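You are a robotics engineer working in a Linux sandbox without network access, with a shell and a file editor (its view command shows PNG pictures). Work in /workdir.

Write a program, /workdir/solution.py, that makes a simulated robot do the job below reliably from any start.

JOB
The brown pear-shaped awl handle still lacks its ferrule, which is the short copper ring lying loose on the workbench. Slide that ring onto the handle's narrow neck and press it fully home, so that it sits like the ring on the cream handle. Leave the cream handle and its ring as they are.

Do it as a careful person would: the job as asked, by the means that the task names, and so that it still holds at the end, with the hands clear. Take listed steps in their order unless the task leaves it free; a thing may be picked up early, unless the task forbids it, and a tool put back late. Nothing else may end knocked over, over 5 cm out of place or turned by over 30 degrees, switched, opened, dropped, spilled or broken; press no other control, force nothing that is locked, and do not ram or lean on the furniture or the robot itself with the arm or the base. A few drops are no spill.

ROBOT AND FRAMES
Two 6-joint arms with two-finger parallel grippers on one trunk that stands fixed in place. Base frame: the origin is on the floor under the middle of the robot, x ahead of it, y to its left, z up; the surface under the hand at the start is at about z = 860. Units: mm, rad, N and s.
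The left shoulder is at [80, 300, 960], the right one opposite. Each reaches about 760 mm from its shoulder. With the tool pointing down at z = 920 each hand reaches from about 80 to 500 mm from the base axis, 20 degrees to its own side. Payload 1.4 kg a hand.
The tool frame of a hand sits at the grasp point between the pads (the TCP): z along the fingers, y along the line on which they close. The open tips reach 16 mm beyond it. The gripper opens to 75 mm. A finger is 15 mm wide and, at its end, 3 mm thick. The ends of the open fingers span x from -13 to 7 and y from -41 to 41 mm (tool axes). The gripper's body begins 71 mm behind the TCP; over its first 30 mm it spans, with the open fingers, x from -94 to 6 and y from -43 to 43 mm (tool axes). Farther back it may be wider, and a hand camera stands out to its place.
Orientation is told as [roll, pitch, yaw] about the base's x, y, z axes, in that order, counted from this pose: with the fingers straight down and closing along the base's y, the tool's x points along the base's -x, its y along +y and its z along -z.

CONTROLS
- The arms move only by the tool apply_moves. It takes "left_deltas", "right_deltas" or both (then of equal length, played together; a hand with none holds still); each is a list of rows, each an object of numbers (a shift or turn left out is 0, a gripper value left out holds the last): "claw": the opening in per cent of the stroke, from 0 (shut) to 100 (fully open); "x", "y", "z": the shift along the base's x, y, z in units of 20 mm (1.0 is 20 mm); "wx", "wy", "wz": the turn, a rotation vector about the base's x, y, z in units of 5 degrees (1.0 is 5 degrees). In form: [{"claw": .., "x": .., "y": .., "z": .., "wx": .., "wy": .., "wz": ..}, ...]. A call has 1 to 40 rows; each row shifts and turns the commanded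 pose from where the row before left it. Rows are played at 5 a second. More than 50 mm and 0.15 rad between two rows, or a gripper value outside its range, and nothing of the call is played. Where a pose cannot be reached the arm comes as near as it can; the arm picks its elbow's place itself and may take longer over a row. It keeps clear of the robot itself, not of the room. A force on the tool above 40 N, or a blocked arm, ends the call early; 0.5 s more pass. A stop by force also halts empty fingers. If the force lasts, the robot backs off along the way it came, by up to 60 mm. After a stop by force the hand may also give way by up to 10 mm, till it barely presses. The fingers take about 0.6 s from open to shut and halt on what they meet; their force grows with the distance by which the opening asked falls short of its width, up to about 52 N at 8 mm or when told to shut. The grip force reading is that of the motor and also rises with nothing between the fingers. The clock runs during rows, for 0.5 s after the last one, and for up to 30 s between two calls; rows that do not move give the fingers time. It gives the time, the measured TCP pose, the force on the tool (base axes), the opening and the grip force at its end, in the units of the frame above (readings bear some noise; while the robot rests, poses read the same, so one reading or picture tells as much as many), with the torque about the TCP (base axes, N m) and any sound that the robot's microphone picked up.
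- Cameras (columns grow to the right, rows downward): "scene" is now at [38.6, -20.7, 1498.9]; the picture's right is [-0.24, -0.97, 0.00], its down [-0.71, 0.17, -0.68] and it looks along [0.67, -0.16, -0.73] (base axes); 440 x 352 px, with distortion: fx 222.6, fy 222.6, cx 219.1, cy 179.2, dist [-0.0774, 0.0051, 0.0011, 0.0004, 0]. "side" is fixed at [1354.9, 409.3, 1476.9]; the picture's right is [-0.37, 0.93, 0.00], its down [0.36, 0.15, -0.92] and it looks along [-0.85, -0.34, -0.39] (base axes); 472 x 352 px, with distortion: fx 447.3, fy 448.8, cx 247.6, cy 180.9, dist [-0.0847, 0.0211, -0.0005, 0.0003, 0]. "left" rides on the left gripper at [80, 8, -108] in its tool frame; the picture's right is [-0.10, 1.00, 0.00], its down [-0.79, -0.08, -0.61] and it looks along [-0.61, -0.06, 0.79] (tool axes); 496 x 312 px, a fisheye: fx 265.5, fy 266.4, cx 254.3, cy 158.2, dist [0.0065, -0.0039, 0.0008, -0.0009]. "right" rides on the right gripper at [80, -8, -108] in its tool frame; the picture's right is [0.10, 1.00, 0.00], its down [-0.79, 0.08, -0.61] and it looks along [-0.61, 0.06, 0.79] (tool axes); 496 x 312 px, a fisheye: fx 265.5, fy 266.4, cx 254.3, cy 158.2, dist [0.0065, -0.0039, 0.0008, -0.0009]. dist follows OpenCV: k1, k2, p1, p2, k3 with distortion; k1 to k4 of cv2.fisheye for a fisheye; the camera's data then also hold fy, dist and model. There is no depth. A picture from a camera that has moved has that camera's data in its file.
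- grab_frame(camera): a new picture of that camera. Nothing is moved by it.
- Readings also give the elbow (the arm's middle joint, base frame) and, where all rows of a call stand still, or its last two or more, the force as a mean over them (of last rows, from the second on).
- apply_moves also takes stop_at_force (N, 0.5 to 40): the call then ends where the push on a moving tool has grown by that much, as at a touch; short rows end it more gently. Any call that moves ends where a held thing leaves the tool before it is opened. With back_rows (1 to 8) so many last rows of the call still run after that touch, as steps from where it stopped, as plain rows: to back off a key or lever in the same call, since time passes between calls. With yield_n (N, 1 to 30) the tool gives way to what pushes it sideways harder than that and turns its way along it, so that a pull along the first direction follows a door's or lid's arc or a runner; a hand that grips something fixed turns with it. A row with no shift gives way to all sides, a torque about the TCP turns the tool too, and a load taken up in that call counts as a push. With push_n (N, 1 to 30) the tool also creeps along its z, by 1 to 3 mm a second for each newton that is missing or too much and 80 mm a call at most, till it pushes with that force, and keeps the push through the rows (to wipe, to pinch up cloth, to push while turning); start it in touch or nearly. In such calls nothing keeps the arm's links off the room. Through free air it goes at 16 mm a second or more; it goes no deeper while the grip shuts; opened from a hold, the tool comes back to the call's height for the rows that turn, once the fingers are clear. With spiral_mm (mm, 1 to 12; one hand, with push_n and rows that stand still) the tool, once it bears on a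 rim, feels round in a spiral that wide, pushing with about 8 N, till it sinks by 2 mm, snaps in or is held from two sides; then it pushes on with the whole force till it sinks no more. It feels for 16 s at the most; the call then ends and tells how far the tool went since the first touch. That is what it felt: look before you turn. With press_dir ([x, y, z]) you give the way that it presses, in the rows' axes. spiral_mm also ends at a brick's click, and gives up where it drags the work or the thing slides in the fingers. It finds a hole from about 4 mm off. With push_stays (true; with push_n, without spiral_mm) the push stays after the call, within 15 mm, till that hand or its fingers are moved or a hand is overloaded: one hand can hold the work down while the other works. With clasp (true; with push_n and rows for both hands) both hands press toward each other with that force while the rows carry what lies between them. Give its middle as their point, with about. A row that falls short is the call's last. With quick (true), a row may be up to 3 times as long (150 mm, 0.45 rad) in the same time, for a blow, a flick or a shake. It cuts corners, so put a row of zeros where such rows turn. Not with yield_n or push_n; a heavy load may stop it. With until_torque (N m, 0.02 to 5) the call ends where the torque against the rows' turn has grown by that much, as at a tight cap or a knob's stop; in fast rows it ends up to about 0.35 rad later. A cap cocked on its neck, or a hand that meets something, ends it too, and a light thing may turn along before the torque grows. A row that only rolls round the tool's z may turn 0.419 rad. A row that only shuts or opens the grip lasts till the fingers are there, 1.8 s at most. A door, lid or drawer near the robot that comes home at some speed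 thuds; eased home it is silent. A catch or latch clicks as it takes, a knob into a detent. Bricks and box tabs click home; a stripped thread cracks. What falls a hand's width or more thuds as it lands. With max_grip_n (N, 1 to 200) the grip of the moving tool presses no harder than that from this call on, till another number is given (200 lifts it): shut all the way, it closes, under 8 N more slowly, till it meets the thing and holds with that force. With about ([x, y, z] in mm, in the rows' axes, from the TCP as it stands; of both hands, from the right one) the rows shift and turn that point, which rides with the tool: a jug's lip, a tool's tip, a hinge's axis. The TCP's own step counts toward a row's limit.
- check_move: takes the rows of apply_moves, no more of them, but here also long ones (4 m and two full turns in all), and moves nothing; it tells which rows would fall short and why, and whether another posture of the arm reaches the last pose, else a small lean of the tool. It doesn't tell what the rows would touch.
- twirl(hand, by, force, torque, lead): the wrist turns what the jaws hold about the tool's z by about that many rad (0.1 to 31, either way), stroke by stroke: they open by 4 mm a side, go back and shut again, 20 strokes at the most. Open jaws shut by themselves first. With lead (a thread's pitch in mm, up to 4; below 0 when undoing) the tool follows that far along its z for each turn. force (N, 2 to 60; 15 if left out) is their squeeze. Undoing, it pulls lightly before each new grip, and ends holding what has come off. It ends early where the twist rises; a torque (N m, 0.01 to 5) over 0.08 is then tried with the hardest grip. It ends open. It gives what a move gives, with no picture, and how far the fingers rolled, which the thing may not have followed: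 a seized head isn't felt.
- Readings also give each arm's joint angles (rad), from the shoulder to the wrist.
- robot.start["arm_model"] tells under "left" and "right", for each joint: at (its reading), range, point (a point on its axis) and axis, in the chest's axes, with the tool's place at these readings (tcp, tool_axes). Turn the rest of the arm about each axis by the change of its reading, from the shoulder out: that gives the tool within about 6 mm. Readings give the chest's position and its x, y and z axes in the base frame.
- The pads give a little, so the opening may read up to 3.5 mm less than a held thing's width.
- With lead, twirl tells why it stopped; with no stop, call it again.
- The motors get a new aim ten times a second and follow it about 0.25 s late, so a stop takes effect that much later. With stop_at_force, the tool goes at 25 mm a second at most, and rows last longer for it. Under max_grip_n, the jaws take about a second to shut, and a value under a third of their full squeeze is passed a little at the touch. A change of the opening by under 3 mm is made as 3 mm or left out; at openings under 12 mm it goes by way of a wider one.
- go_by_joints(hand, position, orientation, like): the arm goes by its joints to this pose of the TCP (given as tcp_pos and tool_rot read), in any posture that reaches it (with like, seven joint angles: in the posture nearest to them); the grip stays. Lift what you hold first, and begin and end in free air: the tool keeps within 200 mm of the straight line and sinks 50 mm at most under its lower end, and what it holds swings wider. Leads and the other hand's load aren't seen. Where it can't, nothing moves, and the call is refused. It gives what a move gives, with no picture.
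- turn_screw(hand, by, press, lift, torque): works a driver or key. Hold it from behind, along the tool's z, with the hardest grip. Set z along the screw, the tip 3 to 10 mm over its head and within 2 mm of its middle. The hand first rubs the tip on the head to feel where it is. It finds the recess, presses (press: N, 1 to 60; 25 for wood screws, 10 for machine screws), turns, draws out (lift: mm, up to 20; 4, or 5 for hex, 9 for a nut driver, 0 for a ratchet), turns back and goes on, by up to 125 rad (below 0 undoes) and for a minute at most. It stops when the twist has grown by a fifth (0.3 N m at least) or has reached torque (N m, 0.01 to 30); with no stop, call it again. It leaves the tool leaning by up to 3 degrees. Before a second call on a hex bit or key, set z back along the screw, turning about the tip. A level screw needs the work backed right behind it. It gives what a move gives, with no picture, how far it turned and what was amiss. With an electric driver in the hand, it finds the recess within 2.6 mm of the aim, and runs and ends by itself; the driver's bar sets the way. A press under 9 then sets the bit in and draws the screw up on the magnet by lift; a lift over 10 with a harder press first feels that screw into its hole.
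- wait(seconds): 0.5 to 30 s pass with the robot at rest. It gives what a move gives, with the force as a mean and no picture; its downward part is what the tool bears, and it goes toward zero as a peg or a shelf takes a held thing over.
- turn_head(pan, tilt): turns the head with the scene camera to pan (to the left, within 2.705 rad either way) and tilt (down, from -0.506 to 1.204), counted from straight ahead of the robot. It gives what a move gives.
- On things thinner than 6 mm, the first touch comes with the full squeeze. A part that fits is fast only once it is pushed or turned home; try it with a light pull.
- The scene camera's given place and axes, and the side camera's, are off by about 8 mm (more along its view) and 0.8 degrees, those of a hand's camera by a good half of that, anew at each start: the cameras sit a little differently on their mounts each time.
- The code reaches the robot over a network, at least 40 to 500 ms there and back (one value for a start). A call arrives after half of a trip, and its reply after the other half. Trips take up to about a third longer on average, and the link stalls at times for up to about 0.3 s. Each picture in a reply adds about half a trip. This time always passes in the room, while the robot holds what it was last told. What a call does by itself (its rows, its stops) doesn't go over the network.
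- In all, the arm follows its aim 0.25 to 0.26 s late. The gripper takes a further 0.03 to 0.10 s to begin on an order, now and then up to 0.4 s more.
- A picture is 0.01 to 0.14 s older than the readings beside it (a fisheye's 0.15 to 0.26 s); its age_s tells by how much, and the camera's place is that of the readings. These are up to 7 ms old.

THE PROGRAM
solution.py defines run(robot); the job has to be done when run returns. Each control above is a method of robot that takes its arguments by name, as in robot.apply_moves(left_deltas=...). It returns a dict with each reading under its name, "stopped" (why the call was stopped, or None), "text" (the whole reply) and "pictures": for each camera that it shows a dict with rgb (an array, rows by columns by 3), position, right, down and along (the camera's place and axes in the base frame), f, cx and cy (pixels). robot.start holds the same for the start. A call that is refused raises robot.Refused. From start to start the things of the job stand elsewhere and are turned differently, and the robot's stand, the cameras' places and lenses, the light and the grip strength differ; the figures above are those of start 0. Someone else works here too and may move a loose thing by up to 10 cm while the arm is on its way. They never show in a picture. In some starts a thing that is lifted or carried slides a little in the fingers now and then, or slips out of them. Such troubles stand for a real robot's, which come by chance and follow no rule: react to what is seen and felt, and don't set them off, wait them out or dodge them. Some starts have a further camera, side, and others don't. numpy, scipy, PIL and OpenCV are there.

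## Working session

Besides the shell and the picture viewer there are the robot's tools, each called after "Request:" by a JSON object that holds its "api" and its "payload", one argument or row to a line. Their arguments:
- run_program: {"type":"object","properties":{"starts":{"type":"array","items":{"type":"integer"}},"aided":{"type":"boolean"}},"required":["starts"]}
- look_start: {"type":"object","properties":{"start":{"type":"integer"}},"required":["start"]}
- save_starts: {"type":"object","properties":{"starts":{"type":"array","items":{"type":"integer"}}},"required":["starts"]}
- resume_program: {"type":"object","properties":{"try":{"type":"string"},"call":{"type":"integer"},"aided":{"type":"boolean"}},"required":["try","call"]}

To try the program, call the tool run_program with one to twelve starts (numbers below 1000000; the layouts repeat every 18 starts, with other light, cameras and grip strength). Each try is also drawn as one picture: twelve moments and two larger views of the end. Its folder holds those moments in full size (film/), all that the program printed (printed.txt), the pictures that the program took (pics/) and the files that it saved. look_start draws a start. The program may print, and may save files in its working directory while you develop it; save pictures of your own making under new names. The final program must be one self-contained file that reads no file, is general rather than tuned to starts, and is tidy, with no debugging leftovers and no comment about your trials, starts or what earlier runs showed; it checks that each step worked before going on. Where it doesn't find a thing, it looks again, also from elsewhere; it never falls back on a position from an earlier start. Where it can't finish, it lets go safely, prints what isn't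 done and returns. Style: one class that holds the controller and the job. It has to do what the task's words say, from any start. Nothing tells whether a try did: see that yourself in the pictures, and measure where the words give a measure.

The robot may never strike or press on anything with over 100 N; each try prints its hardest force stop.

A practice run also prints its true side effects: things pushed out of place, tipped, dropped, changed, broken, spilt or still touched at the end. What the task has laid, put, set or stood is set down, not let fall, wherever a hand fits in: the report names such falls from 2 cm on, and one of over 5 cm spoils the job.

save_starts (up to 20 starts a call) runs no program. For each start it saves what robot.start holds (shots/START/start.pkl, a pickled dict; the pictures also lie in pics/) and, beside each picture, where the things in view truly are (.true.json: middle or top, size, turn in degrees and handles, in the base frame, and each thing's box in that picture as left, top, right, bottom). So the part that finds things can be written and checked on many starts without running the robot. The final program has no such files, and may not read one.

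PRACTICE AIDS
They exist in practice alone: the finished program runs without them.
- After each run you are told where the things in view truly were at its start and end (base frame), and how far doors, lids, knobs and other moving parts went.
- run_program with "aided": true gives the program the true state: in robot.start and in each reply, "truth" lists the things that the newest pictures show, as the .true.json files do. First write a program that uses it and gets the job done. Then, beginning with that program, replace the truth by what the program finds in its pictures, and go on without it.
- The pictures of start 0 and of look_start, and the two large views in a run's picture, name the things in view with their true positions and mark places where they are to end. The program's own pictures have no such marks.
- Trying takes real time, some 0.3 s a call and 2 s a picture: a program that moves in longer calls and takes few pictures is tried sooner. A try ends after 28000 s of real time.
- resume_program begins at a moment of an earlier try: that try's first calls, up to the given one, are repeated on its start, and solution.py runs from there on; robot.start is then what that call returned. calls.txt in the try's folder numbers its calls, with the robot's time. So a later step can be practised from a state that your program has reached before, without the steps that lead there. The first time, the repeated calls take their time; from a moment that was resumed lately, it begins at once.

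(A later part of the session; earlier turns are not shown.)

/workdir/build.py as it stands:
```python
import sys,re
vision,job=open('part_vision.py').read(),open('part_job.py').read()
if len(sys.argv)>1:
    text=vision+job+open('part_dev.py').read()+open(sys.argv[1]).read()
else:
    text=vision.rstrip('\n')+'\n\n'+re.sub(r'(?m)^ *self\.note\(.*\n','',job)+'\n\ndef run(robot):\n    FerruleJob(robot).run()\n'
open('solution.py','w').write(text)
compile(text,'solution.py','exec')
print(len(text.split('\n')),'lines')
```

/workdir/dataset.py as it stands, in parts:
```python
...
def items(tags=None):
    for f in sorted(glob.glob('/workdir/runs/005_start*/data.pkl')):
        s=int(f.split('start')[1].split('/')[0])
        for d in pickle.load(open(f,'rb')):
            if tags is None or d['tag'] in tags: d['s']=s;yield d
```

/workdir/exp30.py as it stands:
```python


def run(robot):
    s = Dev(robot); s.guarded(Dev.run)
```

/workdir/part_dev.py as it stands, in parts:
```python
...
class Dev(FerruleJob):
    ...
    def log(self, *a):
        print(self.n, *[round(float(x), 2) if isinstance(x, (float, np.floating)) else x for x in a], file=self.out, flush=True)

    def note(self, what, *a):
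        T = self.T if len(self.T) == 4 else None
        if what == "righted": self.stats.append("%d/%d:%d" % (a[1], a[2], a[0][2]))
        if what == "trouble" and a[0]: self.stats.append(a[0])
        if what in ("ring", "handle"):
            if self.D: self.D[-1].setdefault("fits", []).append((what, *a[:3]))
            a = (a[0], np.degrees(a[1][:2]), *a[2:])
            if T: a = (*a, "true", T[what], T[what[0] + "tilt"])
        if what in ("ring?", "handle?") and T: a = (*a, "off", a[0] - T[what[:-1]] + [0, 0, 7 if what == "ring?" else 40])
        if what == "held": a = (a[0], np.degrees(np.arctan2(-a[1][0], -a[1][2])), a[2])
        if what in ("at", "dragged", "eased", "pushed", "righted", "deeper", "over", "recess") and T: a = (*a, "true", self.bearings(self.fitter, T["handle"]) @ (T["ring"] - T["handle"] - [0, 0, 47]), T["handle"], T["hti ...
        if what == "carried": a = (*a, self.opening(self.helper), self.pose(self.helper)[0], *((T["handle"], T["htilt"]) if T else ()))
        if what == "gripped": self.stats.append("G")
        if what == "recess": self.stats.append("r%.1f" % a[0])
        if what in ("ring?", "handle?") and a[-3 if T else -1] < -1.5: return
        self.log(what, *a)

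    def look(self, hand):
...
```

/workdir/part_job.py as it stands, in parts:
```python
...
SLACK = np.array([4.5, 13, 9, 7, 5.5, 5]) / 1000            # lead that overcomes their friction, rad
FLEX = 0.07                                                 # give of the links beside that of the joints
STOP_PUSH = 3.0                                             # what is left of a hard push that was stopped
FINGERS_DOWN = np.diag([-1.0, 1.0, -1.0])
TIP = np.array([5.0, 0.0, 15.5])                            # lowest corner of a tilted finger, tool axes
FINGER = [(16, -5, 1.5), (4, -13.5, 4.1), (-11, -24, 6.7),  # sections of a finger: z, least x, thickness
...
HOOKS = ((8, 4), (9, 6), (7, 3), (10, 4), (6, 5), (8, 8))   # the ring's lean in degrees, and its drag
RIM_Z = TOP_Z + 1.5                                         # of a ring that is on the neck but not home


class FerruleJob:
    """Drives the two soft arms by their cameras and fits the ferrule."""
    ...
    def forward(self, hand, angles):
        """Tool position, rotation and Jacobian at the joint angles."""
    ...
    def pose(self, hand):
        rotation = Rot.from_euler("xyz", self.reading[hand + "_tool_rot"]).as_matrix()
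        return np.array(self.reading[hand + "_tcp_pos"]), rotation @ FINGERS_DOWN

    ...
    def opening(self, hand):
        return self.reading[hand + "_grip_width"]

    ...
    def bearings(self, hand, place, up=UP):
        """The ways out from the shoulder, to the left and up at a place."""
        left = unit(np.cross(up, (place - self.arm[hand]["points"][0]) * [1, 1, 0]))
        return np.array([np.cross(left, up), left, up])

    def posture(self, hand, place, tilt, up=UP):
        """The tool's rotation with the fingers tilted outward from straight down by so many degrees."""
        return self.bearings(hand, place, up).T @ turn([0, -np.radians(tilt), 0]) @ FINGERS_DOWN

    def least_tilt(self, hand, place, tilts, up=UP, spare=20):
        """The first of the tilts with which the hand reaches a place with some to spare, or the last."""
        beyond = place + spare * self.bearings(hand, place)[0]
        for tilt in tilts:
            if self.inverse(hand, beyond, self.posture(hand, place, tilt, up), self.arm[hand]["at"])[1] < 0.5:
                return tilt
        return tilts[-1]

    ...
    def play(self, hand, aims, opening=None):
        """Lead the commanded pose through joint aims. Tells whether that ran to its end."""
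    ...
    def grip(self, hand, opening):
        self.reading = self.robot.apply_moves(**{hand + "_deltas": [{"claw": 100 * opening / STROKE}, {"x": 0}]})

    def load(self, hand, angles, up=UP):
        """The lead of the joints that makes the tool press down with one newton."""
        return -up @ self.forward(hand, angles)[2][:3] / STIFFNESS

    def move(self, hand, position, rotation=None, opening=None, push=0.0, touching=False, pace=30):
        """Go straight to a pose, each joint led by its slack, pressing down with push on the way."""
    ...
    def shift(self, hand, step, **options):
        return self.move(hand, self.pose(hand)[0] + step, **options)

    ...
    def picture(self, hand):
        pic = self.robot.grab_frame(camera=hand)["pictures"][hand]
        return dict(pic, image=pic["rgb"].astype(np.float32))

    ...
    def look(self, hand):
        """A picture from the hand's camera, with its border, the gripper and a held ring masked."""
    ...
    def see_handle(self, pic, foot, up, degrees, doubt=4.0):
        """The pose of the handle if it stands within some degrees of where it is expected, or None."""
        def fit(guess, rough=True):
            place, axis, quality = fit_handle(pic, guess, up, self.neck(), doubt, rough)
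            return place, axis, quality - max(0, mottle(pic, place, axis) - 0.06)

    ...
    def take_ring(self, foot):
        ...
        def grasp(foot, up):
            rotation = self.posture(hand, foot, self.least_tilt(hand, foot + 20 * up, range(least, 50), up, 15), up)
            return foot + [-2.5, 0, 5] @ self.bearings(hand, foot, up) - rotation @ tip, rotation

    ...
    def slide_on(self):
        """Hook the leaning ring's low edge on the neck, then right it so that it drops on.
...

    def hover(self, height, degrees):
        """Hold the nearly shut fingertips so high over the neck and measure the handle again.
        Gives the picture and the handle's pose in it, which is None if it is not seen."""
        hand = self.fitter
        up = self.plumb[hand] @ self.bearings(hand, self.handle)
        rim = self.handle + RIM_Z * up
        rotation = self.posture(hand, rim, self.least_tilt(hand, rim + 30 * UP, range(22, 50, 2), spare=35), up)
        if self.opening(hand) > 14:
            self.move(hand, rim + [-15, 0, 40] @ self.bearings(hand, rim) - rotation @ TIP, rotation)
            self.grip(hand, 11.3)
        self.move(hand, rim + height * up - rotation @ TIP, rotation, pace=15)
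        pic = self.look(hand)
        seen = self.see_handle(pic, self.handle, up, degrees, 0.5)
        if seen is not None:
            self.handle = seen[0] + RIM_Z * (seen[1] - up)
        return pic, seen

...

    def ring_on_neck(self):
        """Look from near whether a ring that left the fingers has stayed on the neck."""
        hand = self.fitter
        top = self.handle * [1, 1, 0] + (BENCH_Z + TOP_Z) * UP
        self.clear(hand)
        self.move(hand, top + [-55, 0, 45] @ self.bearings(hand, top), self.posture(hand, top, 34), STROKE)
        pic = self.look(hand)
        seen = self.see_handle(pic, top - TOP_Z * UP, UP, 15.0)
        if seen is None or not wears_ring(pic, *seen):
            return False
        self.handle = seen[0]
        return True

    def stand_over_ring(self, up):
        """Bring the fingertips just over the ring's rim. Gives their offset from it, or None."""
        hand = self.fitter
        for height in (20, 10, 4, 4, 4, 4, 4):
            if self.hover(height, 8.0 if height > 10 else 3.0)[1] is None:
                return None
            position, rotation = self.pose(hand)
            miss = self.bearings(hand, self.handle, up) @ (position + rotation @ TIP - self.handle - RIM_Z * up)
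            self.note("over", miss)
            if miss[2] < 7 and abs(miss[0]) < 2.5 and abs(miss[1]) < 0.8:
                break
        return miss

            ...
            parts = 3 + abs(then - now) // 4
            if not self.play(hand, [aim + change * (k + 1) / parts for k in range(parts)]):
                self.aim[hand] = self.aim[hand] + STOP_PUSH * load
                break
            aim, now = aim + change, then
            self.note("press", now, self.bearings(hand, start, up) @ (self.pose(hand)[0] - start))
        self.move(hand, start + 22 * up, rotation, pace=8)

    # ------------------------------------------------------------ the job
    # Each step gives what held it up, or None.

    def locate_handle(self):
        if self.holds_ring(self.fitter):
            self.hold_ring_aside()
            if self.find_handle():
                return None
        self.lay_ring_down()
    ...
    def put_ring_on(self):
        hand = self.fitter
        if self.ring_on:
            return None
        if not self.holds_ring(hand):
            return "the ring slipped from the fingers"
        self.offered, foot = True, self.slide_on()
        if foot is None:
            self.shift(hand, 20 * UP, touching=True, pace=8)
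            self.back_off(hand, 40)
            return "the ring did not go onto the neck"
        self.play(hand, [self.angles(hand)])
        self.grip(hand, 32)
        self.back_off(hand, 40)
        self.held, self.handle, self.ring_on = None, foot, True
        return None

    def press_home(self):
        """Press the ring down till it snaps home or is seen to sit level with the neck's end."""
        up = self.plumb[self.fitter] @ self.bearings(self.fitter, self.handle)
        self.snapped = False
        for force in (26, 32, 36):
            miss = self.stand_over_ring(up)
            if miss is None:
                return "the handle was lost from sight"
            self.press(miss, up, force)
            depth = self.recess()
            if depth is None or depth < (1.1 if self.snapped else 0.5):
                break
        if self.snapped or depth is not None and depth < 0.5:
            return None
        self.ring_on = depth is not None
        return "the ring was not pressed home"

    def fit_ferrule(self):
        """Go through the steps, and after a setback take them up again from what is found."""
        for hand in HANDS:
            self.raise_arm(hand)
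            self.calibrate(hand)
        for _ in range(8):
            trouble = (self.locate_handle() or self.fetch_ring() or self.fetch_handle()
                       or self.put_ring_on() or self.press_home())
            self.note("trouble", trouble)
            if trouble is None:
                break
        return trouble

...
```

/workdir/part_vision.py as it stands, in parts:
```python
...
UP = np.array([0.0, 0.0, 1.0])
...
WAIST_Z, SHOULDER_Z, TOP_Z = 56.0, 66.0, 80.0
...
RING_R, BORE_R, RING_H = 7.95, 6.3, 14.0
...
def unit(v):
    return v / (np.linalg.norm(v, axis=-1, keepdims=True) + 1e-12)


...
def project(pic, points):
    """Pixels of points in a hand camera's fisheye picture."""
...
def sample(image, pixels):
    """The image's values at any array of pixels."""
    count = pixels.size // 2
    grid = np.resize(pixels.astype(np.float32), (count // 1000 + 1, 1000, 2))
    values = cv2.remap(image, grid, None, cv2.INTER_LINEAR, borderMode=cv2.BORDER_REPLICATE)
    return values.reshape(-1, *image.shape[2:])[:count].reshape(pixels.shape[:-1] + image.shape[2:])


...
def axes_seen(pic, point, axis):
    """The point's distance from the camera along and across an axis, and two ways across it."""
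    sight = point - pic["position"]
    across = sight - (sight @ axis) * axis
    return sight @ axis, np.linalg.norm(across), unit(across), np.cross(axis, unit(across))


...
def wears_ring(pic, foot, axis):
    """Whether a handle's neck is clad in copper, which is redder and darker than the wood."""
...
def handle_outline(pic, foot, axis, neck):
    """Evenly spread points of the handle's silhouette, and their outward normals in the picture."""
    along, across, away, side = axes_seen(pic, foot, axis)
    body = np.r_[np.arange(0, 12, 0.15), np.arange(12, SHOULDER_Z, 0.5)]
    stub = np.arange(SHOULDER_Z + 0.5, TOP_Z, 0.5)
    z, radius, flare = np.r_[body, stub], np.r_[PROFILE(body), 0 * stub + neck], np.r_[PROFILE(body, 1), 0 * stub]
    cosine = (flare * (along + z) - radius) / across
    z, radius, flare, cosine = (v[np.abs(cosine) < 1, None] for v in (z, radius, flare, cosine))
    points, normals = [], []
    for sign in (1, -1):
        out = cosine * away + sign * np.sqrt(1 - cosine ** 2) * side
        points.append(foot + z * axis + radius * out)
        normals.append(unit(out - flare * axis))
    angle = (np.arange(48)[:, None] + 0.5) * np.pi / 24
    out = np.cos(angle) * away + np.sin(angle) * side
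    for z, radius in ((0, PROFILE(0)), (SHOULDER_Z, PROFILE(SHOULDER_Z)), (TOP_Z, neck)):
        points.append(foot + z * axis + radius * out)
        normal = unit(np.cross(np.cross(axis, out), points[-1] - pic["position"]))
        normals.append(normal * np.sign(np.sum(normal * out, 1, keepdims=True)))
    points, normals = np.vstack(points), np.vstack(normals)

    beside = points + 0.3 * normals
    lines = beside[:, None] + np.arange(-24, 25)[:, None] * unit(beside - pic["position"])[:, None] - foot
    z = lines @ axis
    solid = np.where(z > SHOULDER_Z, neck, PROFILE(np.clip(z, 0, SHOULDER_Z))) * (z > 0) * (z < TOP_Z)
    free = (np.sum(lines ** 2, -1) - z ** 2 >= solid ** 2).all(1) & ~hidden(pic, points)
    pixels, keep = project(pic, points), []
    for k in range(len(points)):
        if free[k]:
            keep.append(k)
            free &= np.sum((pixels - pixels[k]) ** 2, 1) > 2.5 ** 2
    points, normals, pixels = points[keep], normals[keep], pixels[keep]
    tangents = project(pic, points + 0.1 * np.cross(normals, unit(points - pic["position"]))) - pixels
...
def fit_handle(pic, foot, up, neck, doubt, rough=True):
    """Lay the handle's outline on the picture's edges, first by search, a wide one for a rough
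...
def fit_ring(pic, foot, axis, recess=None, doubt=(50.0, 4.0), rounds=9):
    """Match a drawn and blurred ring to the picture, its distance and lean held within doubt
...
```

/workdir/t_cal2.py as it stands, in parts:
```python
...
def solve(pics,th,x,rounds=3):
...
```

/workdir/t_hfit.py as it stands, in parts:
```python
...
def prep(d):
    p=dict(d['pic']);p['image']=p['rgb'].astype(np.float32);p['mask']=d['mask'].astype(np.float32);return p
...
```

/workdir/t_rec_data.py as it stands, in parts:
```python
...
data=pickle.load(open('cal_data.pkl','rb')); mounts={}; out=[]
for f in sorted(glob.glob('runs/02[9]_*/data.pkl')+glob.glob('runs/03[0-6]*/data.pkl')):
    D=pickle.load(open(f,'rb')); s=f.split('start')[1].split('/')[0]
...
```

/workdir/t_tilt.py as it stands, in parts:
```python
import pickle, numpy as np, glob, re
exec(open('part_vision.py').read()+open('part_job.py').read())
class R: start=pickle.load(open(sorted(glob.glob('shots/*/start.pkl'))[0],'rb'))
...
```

```bash
cd /workdir && python3 - <<'E'
s=open('part_vision.py').read()
def rep(a,b):
    global s
    assert s.count(a)==1,(s.count(a),a)
    s=s.replace(a,b)
rep('''    """Evenly spread points of the handle's silhouette, and their outward normals in the picture."""
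''','''    """Evenly spread points of the handle's silhouette, and their outward normals in the picture.
    The neck is told by its radius and the height of its end."""
    neck, top = neck
''')
rep('stub = np.arange(SHOULDER_Z + 0.5, TOP_Z, 0.5)','stub = np.arange(SHOULDER_Z + 0.5, top, 0.5)')
rep('(TOP_Z, neck)):','(top, neck)):')
rep('(z > 0) * (z < TOP_Z)','(z > 0) * (z < top)')
open('part_vision.py','w').write(s)
E
cat > t_rec2.py <<'E'
import pickle,sys
from multiprocessing import Pool
from part_vision import *
from t_hfit import prep
cv2.setNumThreads(1)
D=pickle.load(open('press_data.pkl','rb'))
def job(i):
    d=D[i]; p=prep(d); pos,R=d['pose']; tip=pos+R@[5,0,15.5]
    prev=[e for e in D[:i+1] if e['run']==d['run'] and 'fits' in e][-1]
    _,foot,axis,q=prev['fits'][0]
    ups=[e['fits'][0][2] for e in D if e['run']==d['run'] and 'fits' in e and e['fits'][0][3]>.15]; up=unit(np.median(ups,0))
    out=dict(run=d['run'],n=d['n'],T=d['T'],tip=tip,cam=p['position'],up=up,force=d.get('force'),out=d.get('out'),contact='fits' not in d,old=(foot,axis,q))
    if out['contact']:
        base=tip-14*up
        out['rings']=[fit_ring(p,base+dz*up,up,1.2,doubt=(2.,3.)) for dz in (-3,-1.5,0,1.5,3)]
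    else:
        for t in (80,81.5): out[t]=fit_handle(p,foot,up,(RING_R,t),.5)
        foot,axis,q=out[81.5]
        out['rings']=[fit_ring(p,foot+(67.3+dz)*axis,axis,.8,doubt=(6.,1.)) for dz in (-3,-1.5,0,1.5)]
    return out
if __name__=='__main__':
    with Pool(2) as P: pickle.dump(P.map(job,range(len(D))),open('press_fit.pkl','wb'))
E
export OMP_NUM_THREADS=1 OPENBLAS_NUM_THREADS=1; time python3 t_rec2.py; cat > t_rec3.py <<'E'
import pickle
from part_vision import *
np.set_printoptions(suppress=True,precision=1,linewidth=200)
F=pickle.load(open('press_fit.pkl','rb'))
for z in (933,934,935):
    r=[(max(f['rings'],key=lambda x:x[2]),f) for f in F if not f['contact'] and f['T']['ring'][2]==z]
    print(z,len(r),np.percentile([x[0][3] for x in r],[0,3,10,50,90,97,100]) if r else '', 'q',np.round(np.percentile([x[0][2] for x in r],[0,3,10,50]),3) if r else '')
    print([(x[1]['run'][2:],x[1]['n'],round(x[0][3],1),round(x[0][2],2)) for x in r if (x[0][3]>.6)==(z==933) or x[0][2]<.9])
last=None
for f in F:
    if not f['run'].startswith(('035','036')): continue
    up=f['up']; out=unit((f['tip']-f['cam'])-((f['tip']-f['cam'])@up)*up)
    out=unit(np.cross(np.cross(up,(f['tip']-[80,-300,0])*[1,1,0]),up)); B=np.array([out,np.cross(up,out),up])
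    best=max(f['rings'],key=lambda x:x[2]); rim=best[0]+14*best[1]
    if not f['contact']: last=f,rim; continue
    if f['force']==9 or f['force'] is None and f['n'] not in(57,90,125): continue
    ray=rim-f['cam']; rim2=f['cam']+ray*((f['tip']-f['cam'])@up)/(ray@up)
    g,grim=last
    print(f['run'][2:3],f['run'][-3:],f['n'],f['out'],'q%.2f'%best[2],'tip-rim',(B@(f['tip']-rim2))[:2],'ht',f['T']['htilt'],'| hover-rim: old',B@(g['old'][0]+81.5*g['old'][1]-rim2),'80',B@(g[80][0]+81.5*g[80][1]-rim2),'81.5',B@(g[81.5][0]+81.5*g[81.5][1]-rim2),'ring',B@(grim-rim2))
E
python3 t_rec3.py
```

```text
933 29 [0.2 0.2 0.3 0.5 1.1 1.4 1.9] q [0.9 0.9 0.9 1. ]
[('9_start51', 86, np.float64(0.6), np.float64(0.98)), ('0_start102', 227, np.float64(1.9), np.float64(0.93)), ('0_start102', 229, np.float64(1.3), np.float64(0.91)), ('0_start102', 231, np.float64(0.3), np.float64(0.87)), ('0_start102', 242, np.float64(1.1), np.float64(0.92)), ('0_start108', 108, np.float64(1.2), np.float64(0.94))]
934 215 [0.6 1.1 1.3 1.6 1.8 2.  2.4] q [0.8 0.9 0.9 0.9]
[('9_start46', 90, np.float64(1.4), np.float64(0.87)), ('9_start46', 92, np.float64(1.5), np.float64(0.85)), ('9_start46', 94, np.float64(1.6), np.float64(0.86)), ('9_start46', 96, np.float64(1.6), np.float64(0.87)), ('9_start50', 90, np.float64(0.6), np.float64(0.91)), ('0_start102', 214, np.float64(1.5), np.float64(0.85)), ('0_start102', 216, np.float64(1.7), np.float64(0.83)), ('0_start108', 93, np.float64(2.4), np.float64(0.78)), ('0_start108', 95, np.float64(1.9), np.float64(0.87)), ('0_start108', 97, np.float64(1.7), np.float64(0.83)), ('1_start112', 83, np.float64(2.0), np.float64(0.87)), ('2_start126', 99, np.float64(1.8), np.float64(0.9)), ('6_start241', 55, np.float64(1.4), np.float64(0.89))]
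935 9 [0.3 0.3 0.3 0.7 1.8 1.8 1.8] q [0.9 0.9 0.9 0.9]
[('9_start42', 83, np.float64(0.3), np.float64(0.94)), ('9_start42', 85, np.float64(0.4), np.float64(0.95)), ('9_start50', 75, np.float64(0.3), np.float64(0.9)), ('6_start259', 97, np.float64(1.8), np.float64(0.88))]
5 205 57 None q0.93 tip-rim [-1.   0.2] ht 0 | hover-rim: old [-1.8 -2.   2.5] 80 [-0.5 -2.   0.1] 81.5 [-1.3 -2.1  1.6] ring [ 2.4 -2.1 -0.2]
5 205 90 None q0.93 tip-rim [-1.8  0. ] ht 0 | hover-rim: old [-1.  -1.6  2.9] 80 [ 0.4 -1.7  0.4] 81.5 [-0.6 -1.8  2.1] ring [ 2.  -1.8  0.5]
5 205 125 None q0.89 tip-rim [-3.1 -0.2] ht 0 | hover-rim: old [-2.2  0.6  2.8] 80 [-1.   0.6  0.5] 81.5 [-1.7  0.5  2. ] ring [ 2.8  0.6 -0.4]
6 205 67 0 q0.90 tip-rim [-5.6 -0.4] ht 1 | hover-rim: old [-2.6 -1.3  5.2] 80 [-1.5 -1.5  2.6] 81.5 [-2.2 -1.6  4.1] ring [ 3.6 -1.4  1.1]
6 205 83 1.5 q0.92 tip-rim [-3.5  0.5] ht 0 | hover-rim: old [-2.7 -0.1  3.4] 80 [-1.4 -0.4  1.1] 81.5 [-2.2 -0.6  2.7] ring [ 3.1 -0.6 -0.1]
6 205 99 3 q0.91 tip-rim [-0.5  0.4] ht 0 | hover-rim: old [-1.2 -0.5  2.7] 80 [-0.5 -1.3  0.6] 81.5 [-1.3 -1.5  2.2] ring [ 4.3 -1.4 -0.6]
6 205 115 4.5 q0.93 tip-rim [-0.1 -0.2] ht 0 | hover-rim: old [-1.5 -0.6  3. ] 80 [-0.1 -0.8  0.6] 81.5 [-1.  -1.   2.2] ring [ 5.5 -0.8 -1.1]
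6 205 131 -1 q0.78 tip-rim [-6.5 -0.7] ht 0 | hover-rim: old [ 2.6 -0.3  8.5] 80 [ 3.9 -0.3  6.1] 81.5 [ 3.2 -0.3  7.7] ring [ 8.9 -0.3  4.6]
6 205 147 2.2 q0.91 tip-rim [-1.  0.] ht 0 | hover-rim: old [-2.4 -1.1  2.6] 80 [-1.1 -1.4  0.4] 81.5 [-2.2 -1.4  2.2] ring [ 4.9 -1.2 -1.5]
6 223 60 0 q0.91 tip-rim [0.7 0.9] ht 0 | hover-rim: old [-0.1 -2.7 -1.3] 80 [-0.8 -3.9 -0.5] 81.5 [-1.6 -4.   1.1] ring [ 0.4 -3.8 -0. ]
6 223 74 1.5 q0.92 tip-rim [2.2 1.1] ht 0 | hover-rim: old [ 1.  -0.7  1.7] 80 [ 0.6 -1.8  2.2] 81.5 [ 1.  -1.8  0.7] ring [ 1.9 -1.8 -0. ]
6 223 90 3 q0.94 tip-rim [5.4 1. ] ht 0 | hover-rim: old [ 2.6 -1.  -1.5] 80 [ 2.2 -2.3 -1. ] 81.5 [ 3.5 -2.4 -3.2] ring [12.7 -1.9 -6.5]
6 223 104 4.5 q0.94 tip-rim [4.1 0.8] ht 0 | hover-rim: old [ 0.3 -0.9  2. ] 80 [-0.4 -1.9  2.5] 81.5 [ 0.6 -2.   0.6] ring [ 1.3 -2.  -0. ]
6 223 120 -1 q0.93 tip-rim [1.6 0.8] ht 0 | hover-rim: old [ 1.8 -0.8 -1.1] 80 [ 1.4 -1.8 -0.7] 81.5 [ 0.4 -1.8  1.2] ring [ 3.2 -1.6 -0.5]
6 223 136 2.2 q0.94 tip-rim [3.8 0.8] ht 1 | hover-rim: old [-0.1 -0.8 -1.5] 80 [-0.3 -1.3 -0.8] 81.5 [-1.2 -1.4  0.9] ring [ 0.8 -1.  -0.2]
6 241 58 0 q0.90 tip-rim [ 2.3 -0.1] ht 1 | hover-rim: old [ 1.2  0.4 -0.2] 80 [ 1.9 -0.1 -0.6] 81.5 [ 1.9 -0.1 -0.6] ring [ 2.2  0.1 -0.2]
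6 241 72 1.5 q0.88 tip-rim [3.6 0.1] ht 1 | hover-rim: old [ 1.5  0.9 -0.7] 80 [ 2.2  0.5 -1. ] 81.5 [ 2.   0.4 -0.6] ring [1.3 0.4 0.3]
6 241 88 3 q0.91 tip-rim [1.7 0.2] ht 0 | hover-rim: old [ 2.1 -1.1 -0.1] 80 [ 2.6 -1.4 -0.4] 81.5 [ 2.5 -1.4  0.5] ring [ 3.1 -1.3  0.1]
6 241 104 4.5 q0.89 tip-rim [5.5 0.3] ht 0 | hover-rim: old [ 3.2 -0.7 -0.5] 80 [ 4.  -1.1 -0.9] 81.5 [ 4.1 -1.1 -1. ] ring [ 5.5 -0.8 -0.9]
6 241 120 -1 q0.90 tip-rim [3.5 0.4] ht 0 | hover-rim: old [ 2.3  0.6 -0.4] 80 [ 2.8  0.4 -0.8] 81.5 [ 2.8  0.4 -0.7] ring [ 3.4  0.5 -0.3]
6 241 136 2.2 q0.86 tip-rim [4.1 0.6] ht 0 | hover-rim: old [ 1.6 -1.7 -0.1] 80 [ 1.8 -2.2 -0.7] 81.5 [ 1.8 -2.2 -0.6] ring [ 2.5 -2.1 -0.3]
6 259 54 0 q0.89 tip-rim [4.4 0.3] ht 0 | hover-rim: old [ 3.  -1.5 -0.7] 80 [ 1.4 -1.2 -0.4] 81.5 [ 0.7 -1.2  1.2] ring [ 1.2 -1.   0.6]
6 259 68 1.5 q0.90 tip-rim [ 3.5 -0.1] ht 0 | hover-rim: old [ 3.5 -1.7 -1. ] 80 [ 1.6 -1.8 -0.3] 81.5 [ 0.8 -1.9  1.4] ring [ 2.5 -1.8  0.2]
6 259 84 3 q0.89 tip-rim [ 3.1 -0.4] ht 4 | hover-rim: old [-2.4 -2.  -1.2] 80 [-3.8 -1.3 -0.8] 81.5 [-4.6 -1.4  0.9] ring [-2.8 -1.2 -0.3]
6 259 100 4.5 q0.77 tip-rim [-5.2 -2. ] ht 12 | hover-rim: old [-2.3 -3.2 11.4] 80 [-4.  -2.9 12. ] 81.5 [-4.8 -2.9 13.5] ring [-1.7 -2.5 12. ]
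6 277 63 0 q0.92 tip-rim [ 3.5 -0.5] ht 1 | hover-rim: old [ 1.9 -0.2 -1.8] 80 [-0.5  0.6 -0.9] 81.5 [-1.2  0.5  0.8] ring [-1.3  0.5  0.7]
6 277 77 1.5 q0.94 tip-rim [ 3.4 -0.4] ht 5 | hover-rim: old [-2.9  0.4 -2.4] 80 [-4.9  1.1 -1.7] 81.5 [-4.2  1.1 -3.4] ring [-4.7  1.  -0.5]
6 277 93 3 q0.90 tip-rim [7.8 0.1] ht 0 | hover-rim: old [ 2.3  0.  -1.4] 80 [ 0.7  0.9 -1. ] 81.5 [ 1.6  0.9 -2.9] ring [ 4.2  1.1 -1.6]
6 295 54 0 q0.93 tip-rim [ 4.1 -0.1] ht 0 | hover-rim: old [ 3.4 -0.5 -0.1] 80 [ 2.4 -0.7 -0.6] 81.5 [ 1.2 -0.7  1.4] ring [ 6.6 -0.3 -1.8]
6 295 70 1.5 q0.94 tip-rim [ 3.5 -0.2] ht 3 | hover-rim: old [-1.1  0.9 -0.1] 80 [-2.3  0.8 -0.6] 81.5 [-3.6  0.7  1.6] ring [ 1.   1.  -1.1]
6 295 86 3 q0.93 tip-rim [ 5.1 -0. ] ht 0 | hover-rim: old [ 2.5  0.9 -0.2] 80 [ 1.4  0.7 -0.5] 81.5 [-0.1  0.6  1.7] ring [ 2.8  0.7 -0.2]
6 295 102 4.5 q0.92 tip-rim [ 5.1 -0.1] ht 1 | hover-rim: old [ 0.6  0.8 -0.6] 80 [-0.5  0.8 -0.8] 81.5 [-2.   0.7  1.5] ring [ 2.1  0.7 -1.1]
6 295 118 -1 q0.92 tip-rim [ 4.1 -0.3] ht 1 | hover-rim: old [ 2.9  0.3 -0.3] 80 [ 1.2  0.  -0.8] 81.5 [-0.3 -0.   1.3] ring [ 2.   0.1 -0.3]
6 295 132 2.2 q0.92 tip-rim [ 4.3 -0.2] ht 0 | hover-rim: old [ 2.7 -0.3 -0.2] 80 [ 1.1 -0.3 -0.6] 81.5 [-0.2 -0.6  1.5] ring [ 1.8 -0.6  0. ]
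real	4m14.501s
user	6m38.334s
sys	1m39.660s
```

```bash
cd /workdir && python3 - <<'E'
s=open('part_vision.py').read()
def rep(a,b):
    global s
    assert s.count(a)==1,(s.count(a),a)
    s=s.replace(a,b)
rep('''in the picture.
    The neck is told by its radius and the height of its end."""
    neck, top = neck
''','''in the picture."""
''')
rep('np.arange(SHOULDER_Z + 0.5, top, 0.5)','np.arange(SHOULDER_Z + 0.5, TOP_Z, 0.5)')
rep('(top, neck)):','(TOP_Z, neck)):')
rep('(z > 0) * (z < top)','(z > 0) * (z < TOP_Z)')
s=s.rstrip('\n')+'''


def fit_rim(pic, rim, up):
    """The middle of the rim of the ring on the neck, near a guess, and how deep the neck's end
    lies below it. None if the picture does not show it."""
    fits = [fit_ring(pic, rim + (rise - RING_H) * up, up, 1.0, (2.0, 2.0), 7) for rise in (-2.4, -0.8, 0.8, 2.4)]
    foot, axis, quality, recess = max(fits, key=lambda fit: fit[2])
    return (foot + RING_H * axis, recess) if quality > 0.72 else None
'''
open('part_vision.py','w').write(s)

s=open('part_job.py').read()
rep('TIP = np.array([5.0, 0.0, 15.5]) ','TIP = np.array([6.2, 0.0, 15.9]) ')
rep('foot + [-2.5, 0, 5] @','foot + [-3.2, 0, 4] @')
a=s.index('    def hover(self, height, degrees):'); b=s.index('    def ring_on_neck(self):')
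s=s[:a]+s[b:]
a=s.index('    def stand_over_ring(self, up):'); b=s.index('    # ------------------------------------------------------------ the job')
s=s[:a]+'''    # ------------------------------------------------------------ pressing the ring

    def hover(self, up, height, beyond):
        """Hold the nearly shut fingertips so high over the ring on the neck and so far beyond it,
        and measure it again. Gives the neck's recess in it, or None if they are not both seen."""
        hand = self.fitter
        rim, ways = self.handle + RIM_Z * up, self.bearings(hand, self.handle, up)
        rotation = self.posture(hand, rim, self.least_tilt(hand, rim + 30 * UP, range(22, 50, 2), spare=35), up)
        if self.opening(hand) > 14:
            self.move(hand, rim + [-15, 0, 40] @ ways - rotation @ TIP, rotation)
            self.grip(hand, RIM_GAP)
        self.move(hand, rim + [beyond, 0, height] @ ways - rotation @ TIP, rotation, pace=15)
        pic = self.look(hand)
        seen = self.see_handle(pic, self.handle, up, 8.0 if height > 10 else 3.0, 0.5)
        ring = seen and wears_ring(pic, *seen) and fit_rim(pic, seen[0] + RIM_Z * seen[1], up)
        self.note("rim", ring)
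        if not ring:
            return None
        self.handle = ring[0] - RIM_Z * up
        return ring[1]

    def tips(self):
        position, rotation = self.pose(self.fitter)
        return position + rotation @ TIP

    def stand_over_ring(self, up, beyond):
        """Bring the fingertips just over the rim, or so far beyond where it is seen. Gives their
        offset from that place, or None."""
        for height in (9, 4, 4, 4, 4, 4):
            if self.hover(up, height, beyond) is None:
                return None
            miss = self.bearings(self.fitter, self.handle, up) @ (self.tips() - self.handle) - [beyond, 0, RIM_Z]
            self.note("over", miss)
            if miss[2] < 7 and abs(miss[0]) < 1.5 and abs(miss[1]) < 0.7:
                break
        return miss

    def offset_on_rim(self, up):
        """How far out and to the left of the rim's middle the fingertips bear on it, or None.
        As they touch it, their height tells its distance better than its size does."""
        pic, tips = self.look(self.fitter), self.tips()
        ring = fit_rim(pic, tips, up)
        if ring is None:
            return None
        sight, reach = ring[0] - pic["position"], tips - pic["position"]
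        return self.bearings(self.fitter, tips, up)[:2] @ (reach - sight * (reach @ up) / (sight @ up))

    def press(self, miss, up, force, window):
        """Stand the fingertips lightly on the rim. If they bear within a window round its middle,
        press straight down, leading each joint by what it gives. Gives their offset there, or None
        if they slid off."""
        hand = self.fitter
        self.shift(hand, [-miss[0], 0, -miss[2] - 1.5] @ self.bearings(hand, self.tips(), up), touching=True, pace=4)
        start, rotation = self.pose(hand)
        angles = self.angles(hand)
        jacobian, load = self.forward(hand, angles)[2], self.load(hand, angles, up)
        aim, now, offset = angles + SLACK * np.tanh(load / 0.001), 0, None
        forces = [TOUCH, 8, 13, force, 13, 5, 0]
        while forces:
            then = forces.pop(0)
            drift = (start + FLEX * now * jacobian[:3] @ load - self.pose(hand)[0]) * [1, 1, 0]
            drift *= max(0, 1 - 2.0 / (np.linalg.norm(drift) + 1e-6))
            change = (1 + FLEX) * (then - now) * load + 0.7 * np.linalg.solve(jacobian, np.r_[drift, 0, 0, 0])
            parts = 3 + abs(then - now) // 4
            if not self.play(hand, [aim + change * (k + 1) / parts for k in range(parts)]):
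                self.aim[hand] = self.aim[hand] + STOP_PUSH * load
                break
            aim, now = aim + change, then
            self.note("press", now, self.bearings(hand, start, up) @ (self.pose(hand)[0] - start))
            if (start - self.pose(hand)[0]) @ up > 4 + now * (0.45 if now < 15 else 0.9):
                offset = None
            elif now == TOUCH:
                offset = self.offset_on_rim(up)
                self.note("landed", offset)
            if offset is None or np.any(np.abs(offset) > window):
                forces = [less for less in (13, 5, 0) if less < now]
        self.move(hand, start + 12 * up, rotation, pace=8)
        return offset

'''+s[b:]
a=s.index('    def press_home(self):'); b=s.index('    def fit_ferrule(self):')
s=s[:a]+'''    def press_home(self):
        """Press the ring down, harder each time, till it is heard to snap home."""
        up = self.plumb[self.fitter] @ self.bearings(self.fitter, self.handle)
        beyond, forces = 0.0, [26, 31, 36]
        for k in range(12):
            recess = self.hover(up, 20, beyond)
            self.note("recess", recess or 0)
            if recess is None or self.snapped or not forces:
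                break
            miss = self.stand_over_ring(up, beyond)
            window = np.array([1.7, 0.9]) * (1 + 0.1 * k)
            offset = None if miss is None else self.press(miss, up, forces[0], window)
            if offset is not None and np.all(np.abs(offset) <= window):
                forces.pop(0)
            elif offset is not None:
                beyond -= 0.7 * offset[0]
        self.ring_on = recess is not None
        if not self.ring_on:
            return "the ring was not seen on the standing handle"
        return None if self.snapped or recess < 0.7 else "the ring was not pressed home"

'''+s[b:]
rep('''RIM_Z = TOP_Z + 1.5                                         # of a ring that is on the neck but not home
''','''RIM_Z = TOP_Z + 1.5                                         # of a ring that is on the neck but not home
RIM_GAP = 11.3                                              # the opening at which both tips bear on the rim
TOUCH = 3                                                   # the push with which they try it
''')
rep('''        self.offered, foot = True, self.slide_on()
''','''        self.offered, self.snapped = True, False
        foot = self.slide_on()
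''')
open('part_job.py','w').write(s)
s=open('part_dev.py').read()
rep('''        if what == "recess": self.stats.append("r%.1f" % a[0])
''','''        if what == "recess": self.stats.append("r%.1f" % a[0])
        if what == "landed": self.stats.append("L?" if a[0] is None else "L%.1f,%.1f" % tuple(a[0]))
        if what == "landed" and T: a = (*a, T["htilt"], T["rtilt"])
''')
open('part_dev.py','w').write(s)
E
python3 build.py exp30.py; cat > t_wear.py <<'E'
import pickle
from part_vision import *
from t_hfit import prep
np.set_printoptions(suppress=True,precision=2,linewidth=200)
D=pickle.load(open('press_data.pkl','rb')); F=pickle.load(open('press_fit.pkl','rb'))
def w(pic, foot, axis):
    away, side = axes_seen(pic, foot, axis)[2:]
    neck = [foot + z * axis + y * side - 7 * away for z in (70, 72, 74, 76) for y in (-3.5, 0, 3.5)]
    body = [foot + z * axis - 10 * away for z in range(25, 56, 5)]
    neck, body = (np.median(sample(pic["image"], project(pic, np.array(part))), 0) for part in (neck, body))
    return np.log((neck + 5) / (body + 5)) @ [1, -2, 0]
v={}
for d,f in zip(D,F):
    if not f['contact'] and f['T']['ring'][2]>930: v.setdefault(d['run'][2:].replace('_start',':'),[]).append(w(prep(d),*f[80][:2]))
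print({k:round(float(min(x)),2) for k,x in v.items()})
import glob
b={}
for f in sorted(glob.glob('runs/03[0-6]*/data.pkl')):
    for d in pickle.load(open(f,'rb')):
        h=[x for x in d.get('fits',[]) if x[0]=='handle']
        if h and d['tag'].startswith(('put','take_h')) and len(d['T'])==4 and (d['T']['ring'][2]<900 or d['T']['ring'][2]>955) and h[0][3]>.15: b.setdefault(f[7:17].replace('_start',':')+f[17],[]).append(w(prep(d),*h[0][1:3]))
print('bare',{k:round(float(max(x)),2) for k,x in b.items()})
E
python3 t_wear.py
```

```text
1365 lines
{'9:19': 1.36, '9:42': 1.43, '9:43': 1.67, '9:44': 1.64, '9:46': 1.31, '9:50': 1.65, '9:51': 1.36, '0:100': 1.5, '0:101': 1.45, '0:102': 1.56, '0:103': 1.61, '0:104': 1.39, '0:105': 1.61, '0:106': 1.28, '0:107': 1.4, '0:108': 1.36, '0:109': 1.39, '0:110': 1.33, '0:111': 1.05, '1:112': 1.46, '1:113': 1.29, '1:114': 1.39, '1:115': 1.74, '1:116': 1.32, '2:117': 1.47, '2:126': 1.53, '4:205': 1.49, '5:205': 1.55, '6:205': 1.67, '6:223': 1.54, '6:241': 1.44, '6:259': 1.73, '6:277': 1.78, '6:295': 1.61}
bare {'0:100/': 0.8, '0:101/': 0.51, '0:102/': 1.07, '0:103/': 1.88, '0:104/': 1.5, '0:105/': 1.26, '0:106/': 0.57, '0:107/': 0.5, '0:108/': 0.65, '0:109/': 1.25, '0:110/': 0.41, '0:111/': 0.68, '1:112/': 0.73, '1:113/': 1.34, '1:114/': 0.65, '1:115/': 0.68, '1:116/': 0.62, '1:117/': 0.87, '2:117/': 1.01, '2:126/': 0.82, '4:205/': 0.54, '5:205/': 0.63, '6:205/': 0.62, '6:223/': 0.7, '6:241/': 0.75, '6:259/': 0.72, '6:277/': 0.66, '6:295/': 0.58}
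```

```bash
cd /workdir && ls && wc -l part_*.py && cat build.py
```

```text
build.py
cal_data.pkl
cal_fit.pkl
cands.pkl
common.py
dataset.py
exp1.py
exp10.py
exp11.py
exp2.py
exp20.py
exp21.py
exp22.py
exp3.py
exp30.py
exp31.py
exp32.py
exp33.py
exp34.py
exp35.py
exp36.py
exp4.py
exp5.py
exp6.py
exp7.py
exp8.py
exp9.py
exp_head.py
exp_head2.py
final_v1.py
hc.pkl
hfits.pkl
kin.py
mod.py
on_rows.pkl
part_dev.py
part_job.py
part_job_fing.py
part_job_old.py
part_job_v5.py
part_job_v6.py
part_vision.py
part_vision_old.py
part_vision_v6.py
pics
press_data.pkl
press_fit.pkl
probe_head.py
rfits.pkl
runs
shots
show.py
solution.py
start0
strip.py
t_cal.py
t_cal2.py
t_cal3.py
t_depth.py
t_feat.py
t_feat2.py
t_find.py
t_find2.py
t_find3.py
t_find4.py
t_finger.py
t_finger2.py
t_fric.py
t_g2.py
t_g3.py
t_glob.py
t_glob2.py
t_guess.py
t_handle.py
t_held.py
t_held2.py
t_held3.py
t_hfit.py
t_hfit2.py
t_inhand.py
t_innov.py
t_moves.py
t_moves2.py
t_moves3.py
t_new.py
t_on.py
t_profile.py
t_r45.py
t_reach.py
t_rec.py
t_rec2.py
t_rec3.py
t_rec_data.py
t_ring.py
t_ring2.py
t_seat.py
t_see.py
t_see2.py
t_tap.py
t_tilt.py
t_touch.py
t_wear.py
tools_truth.py
v205.png
vd.py
vh.py
vis.py
vis2.py
vr.py
vw.py
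    89 part_dev.py
   808 part_job.py
     9 part_job_fing.py
   438 part_job_old.py
   678 part_job_v5.py
   745 part_job_v6.py
   463 part_vision.py
   386 part_vision_old.py
   431 part_vision_v6.py
  4047 total
import sys,re
vision,job=open('part_vision.py').read(),open('part_job.py').read()
if len(sys.argv)>1:
    text=vision+job+open('part_dev.py').read()+open(sys.argv[1]).read()
else:
    text=vision.rstrip('\n')+'\n\n'+re.sub(r'(?m)^ *self\.note\(.*\n','',job)+'\n\ndef run(robot):\n    FerruleJob(robot).run()\n'
open('solution.py','w').write(text)
compile(text,'solution.py','exec')
print(len(text.split('\n')),'lines')
```

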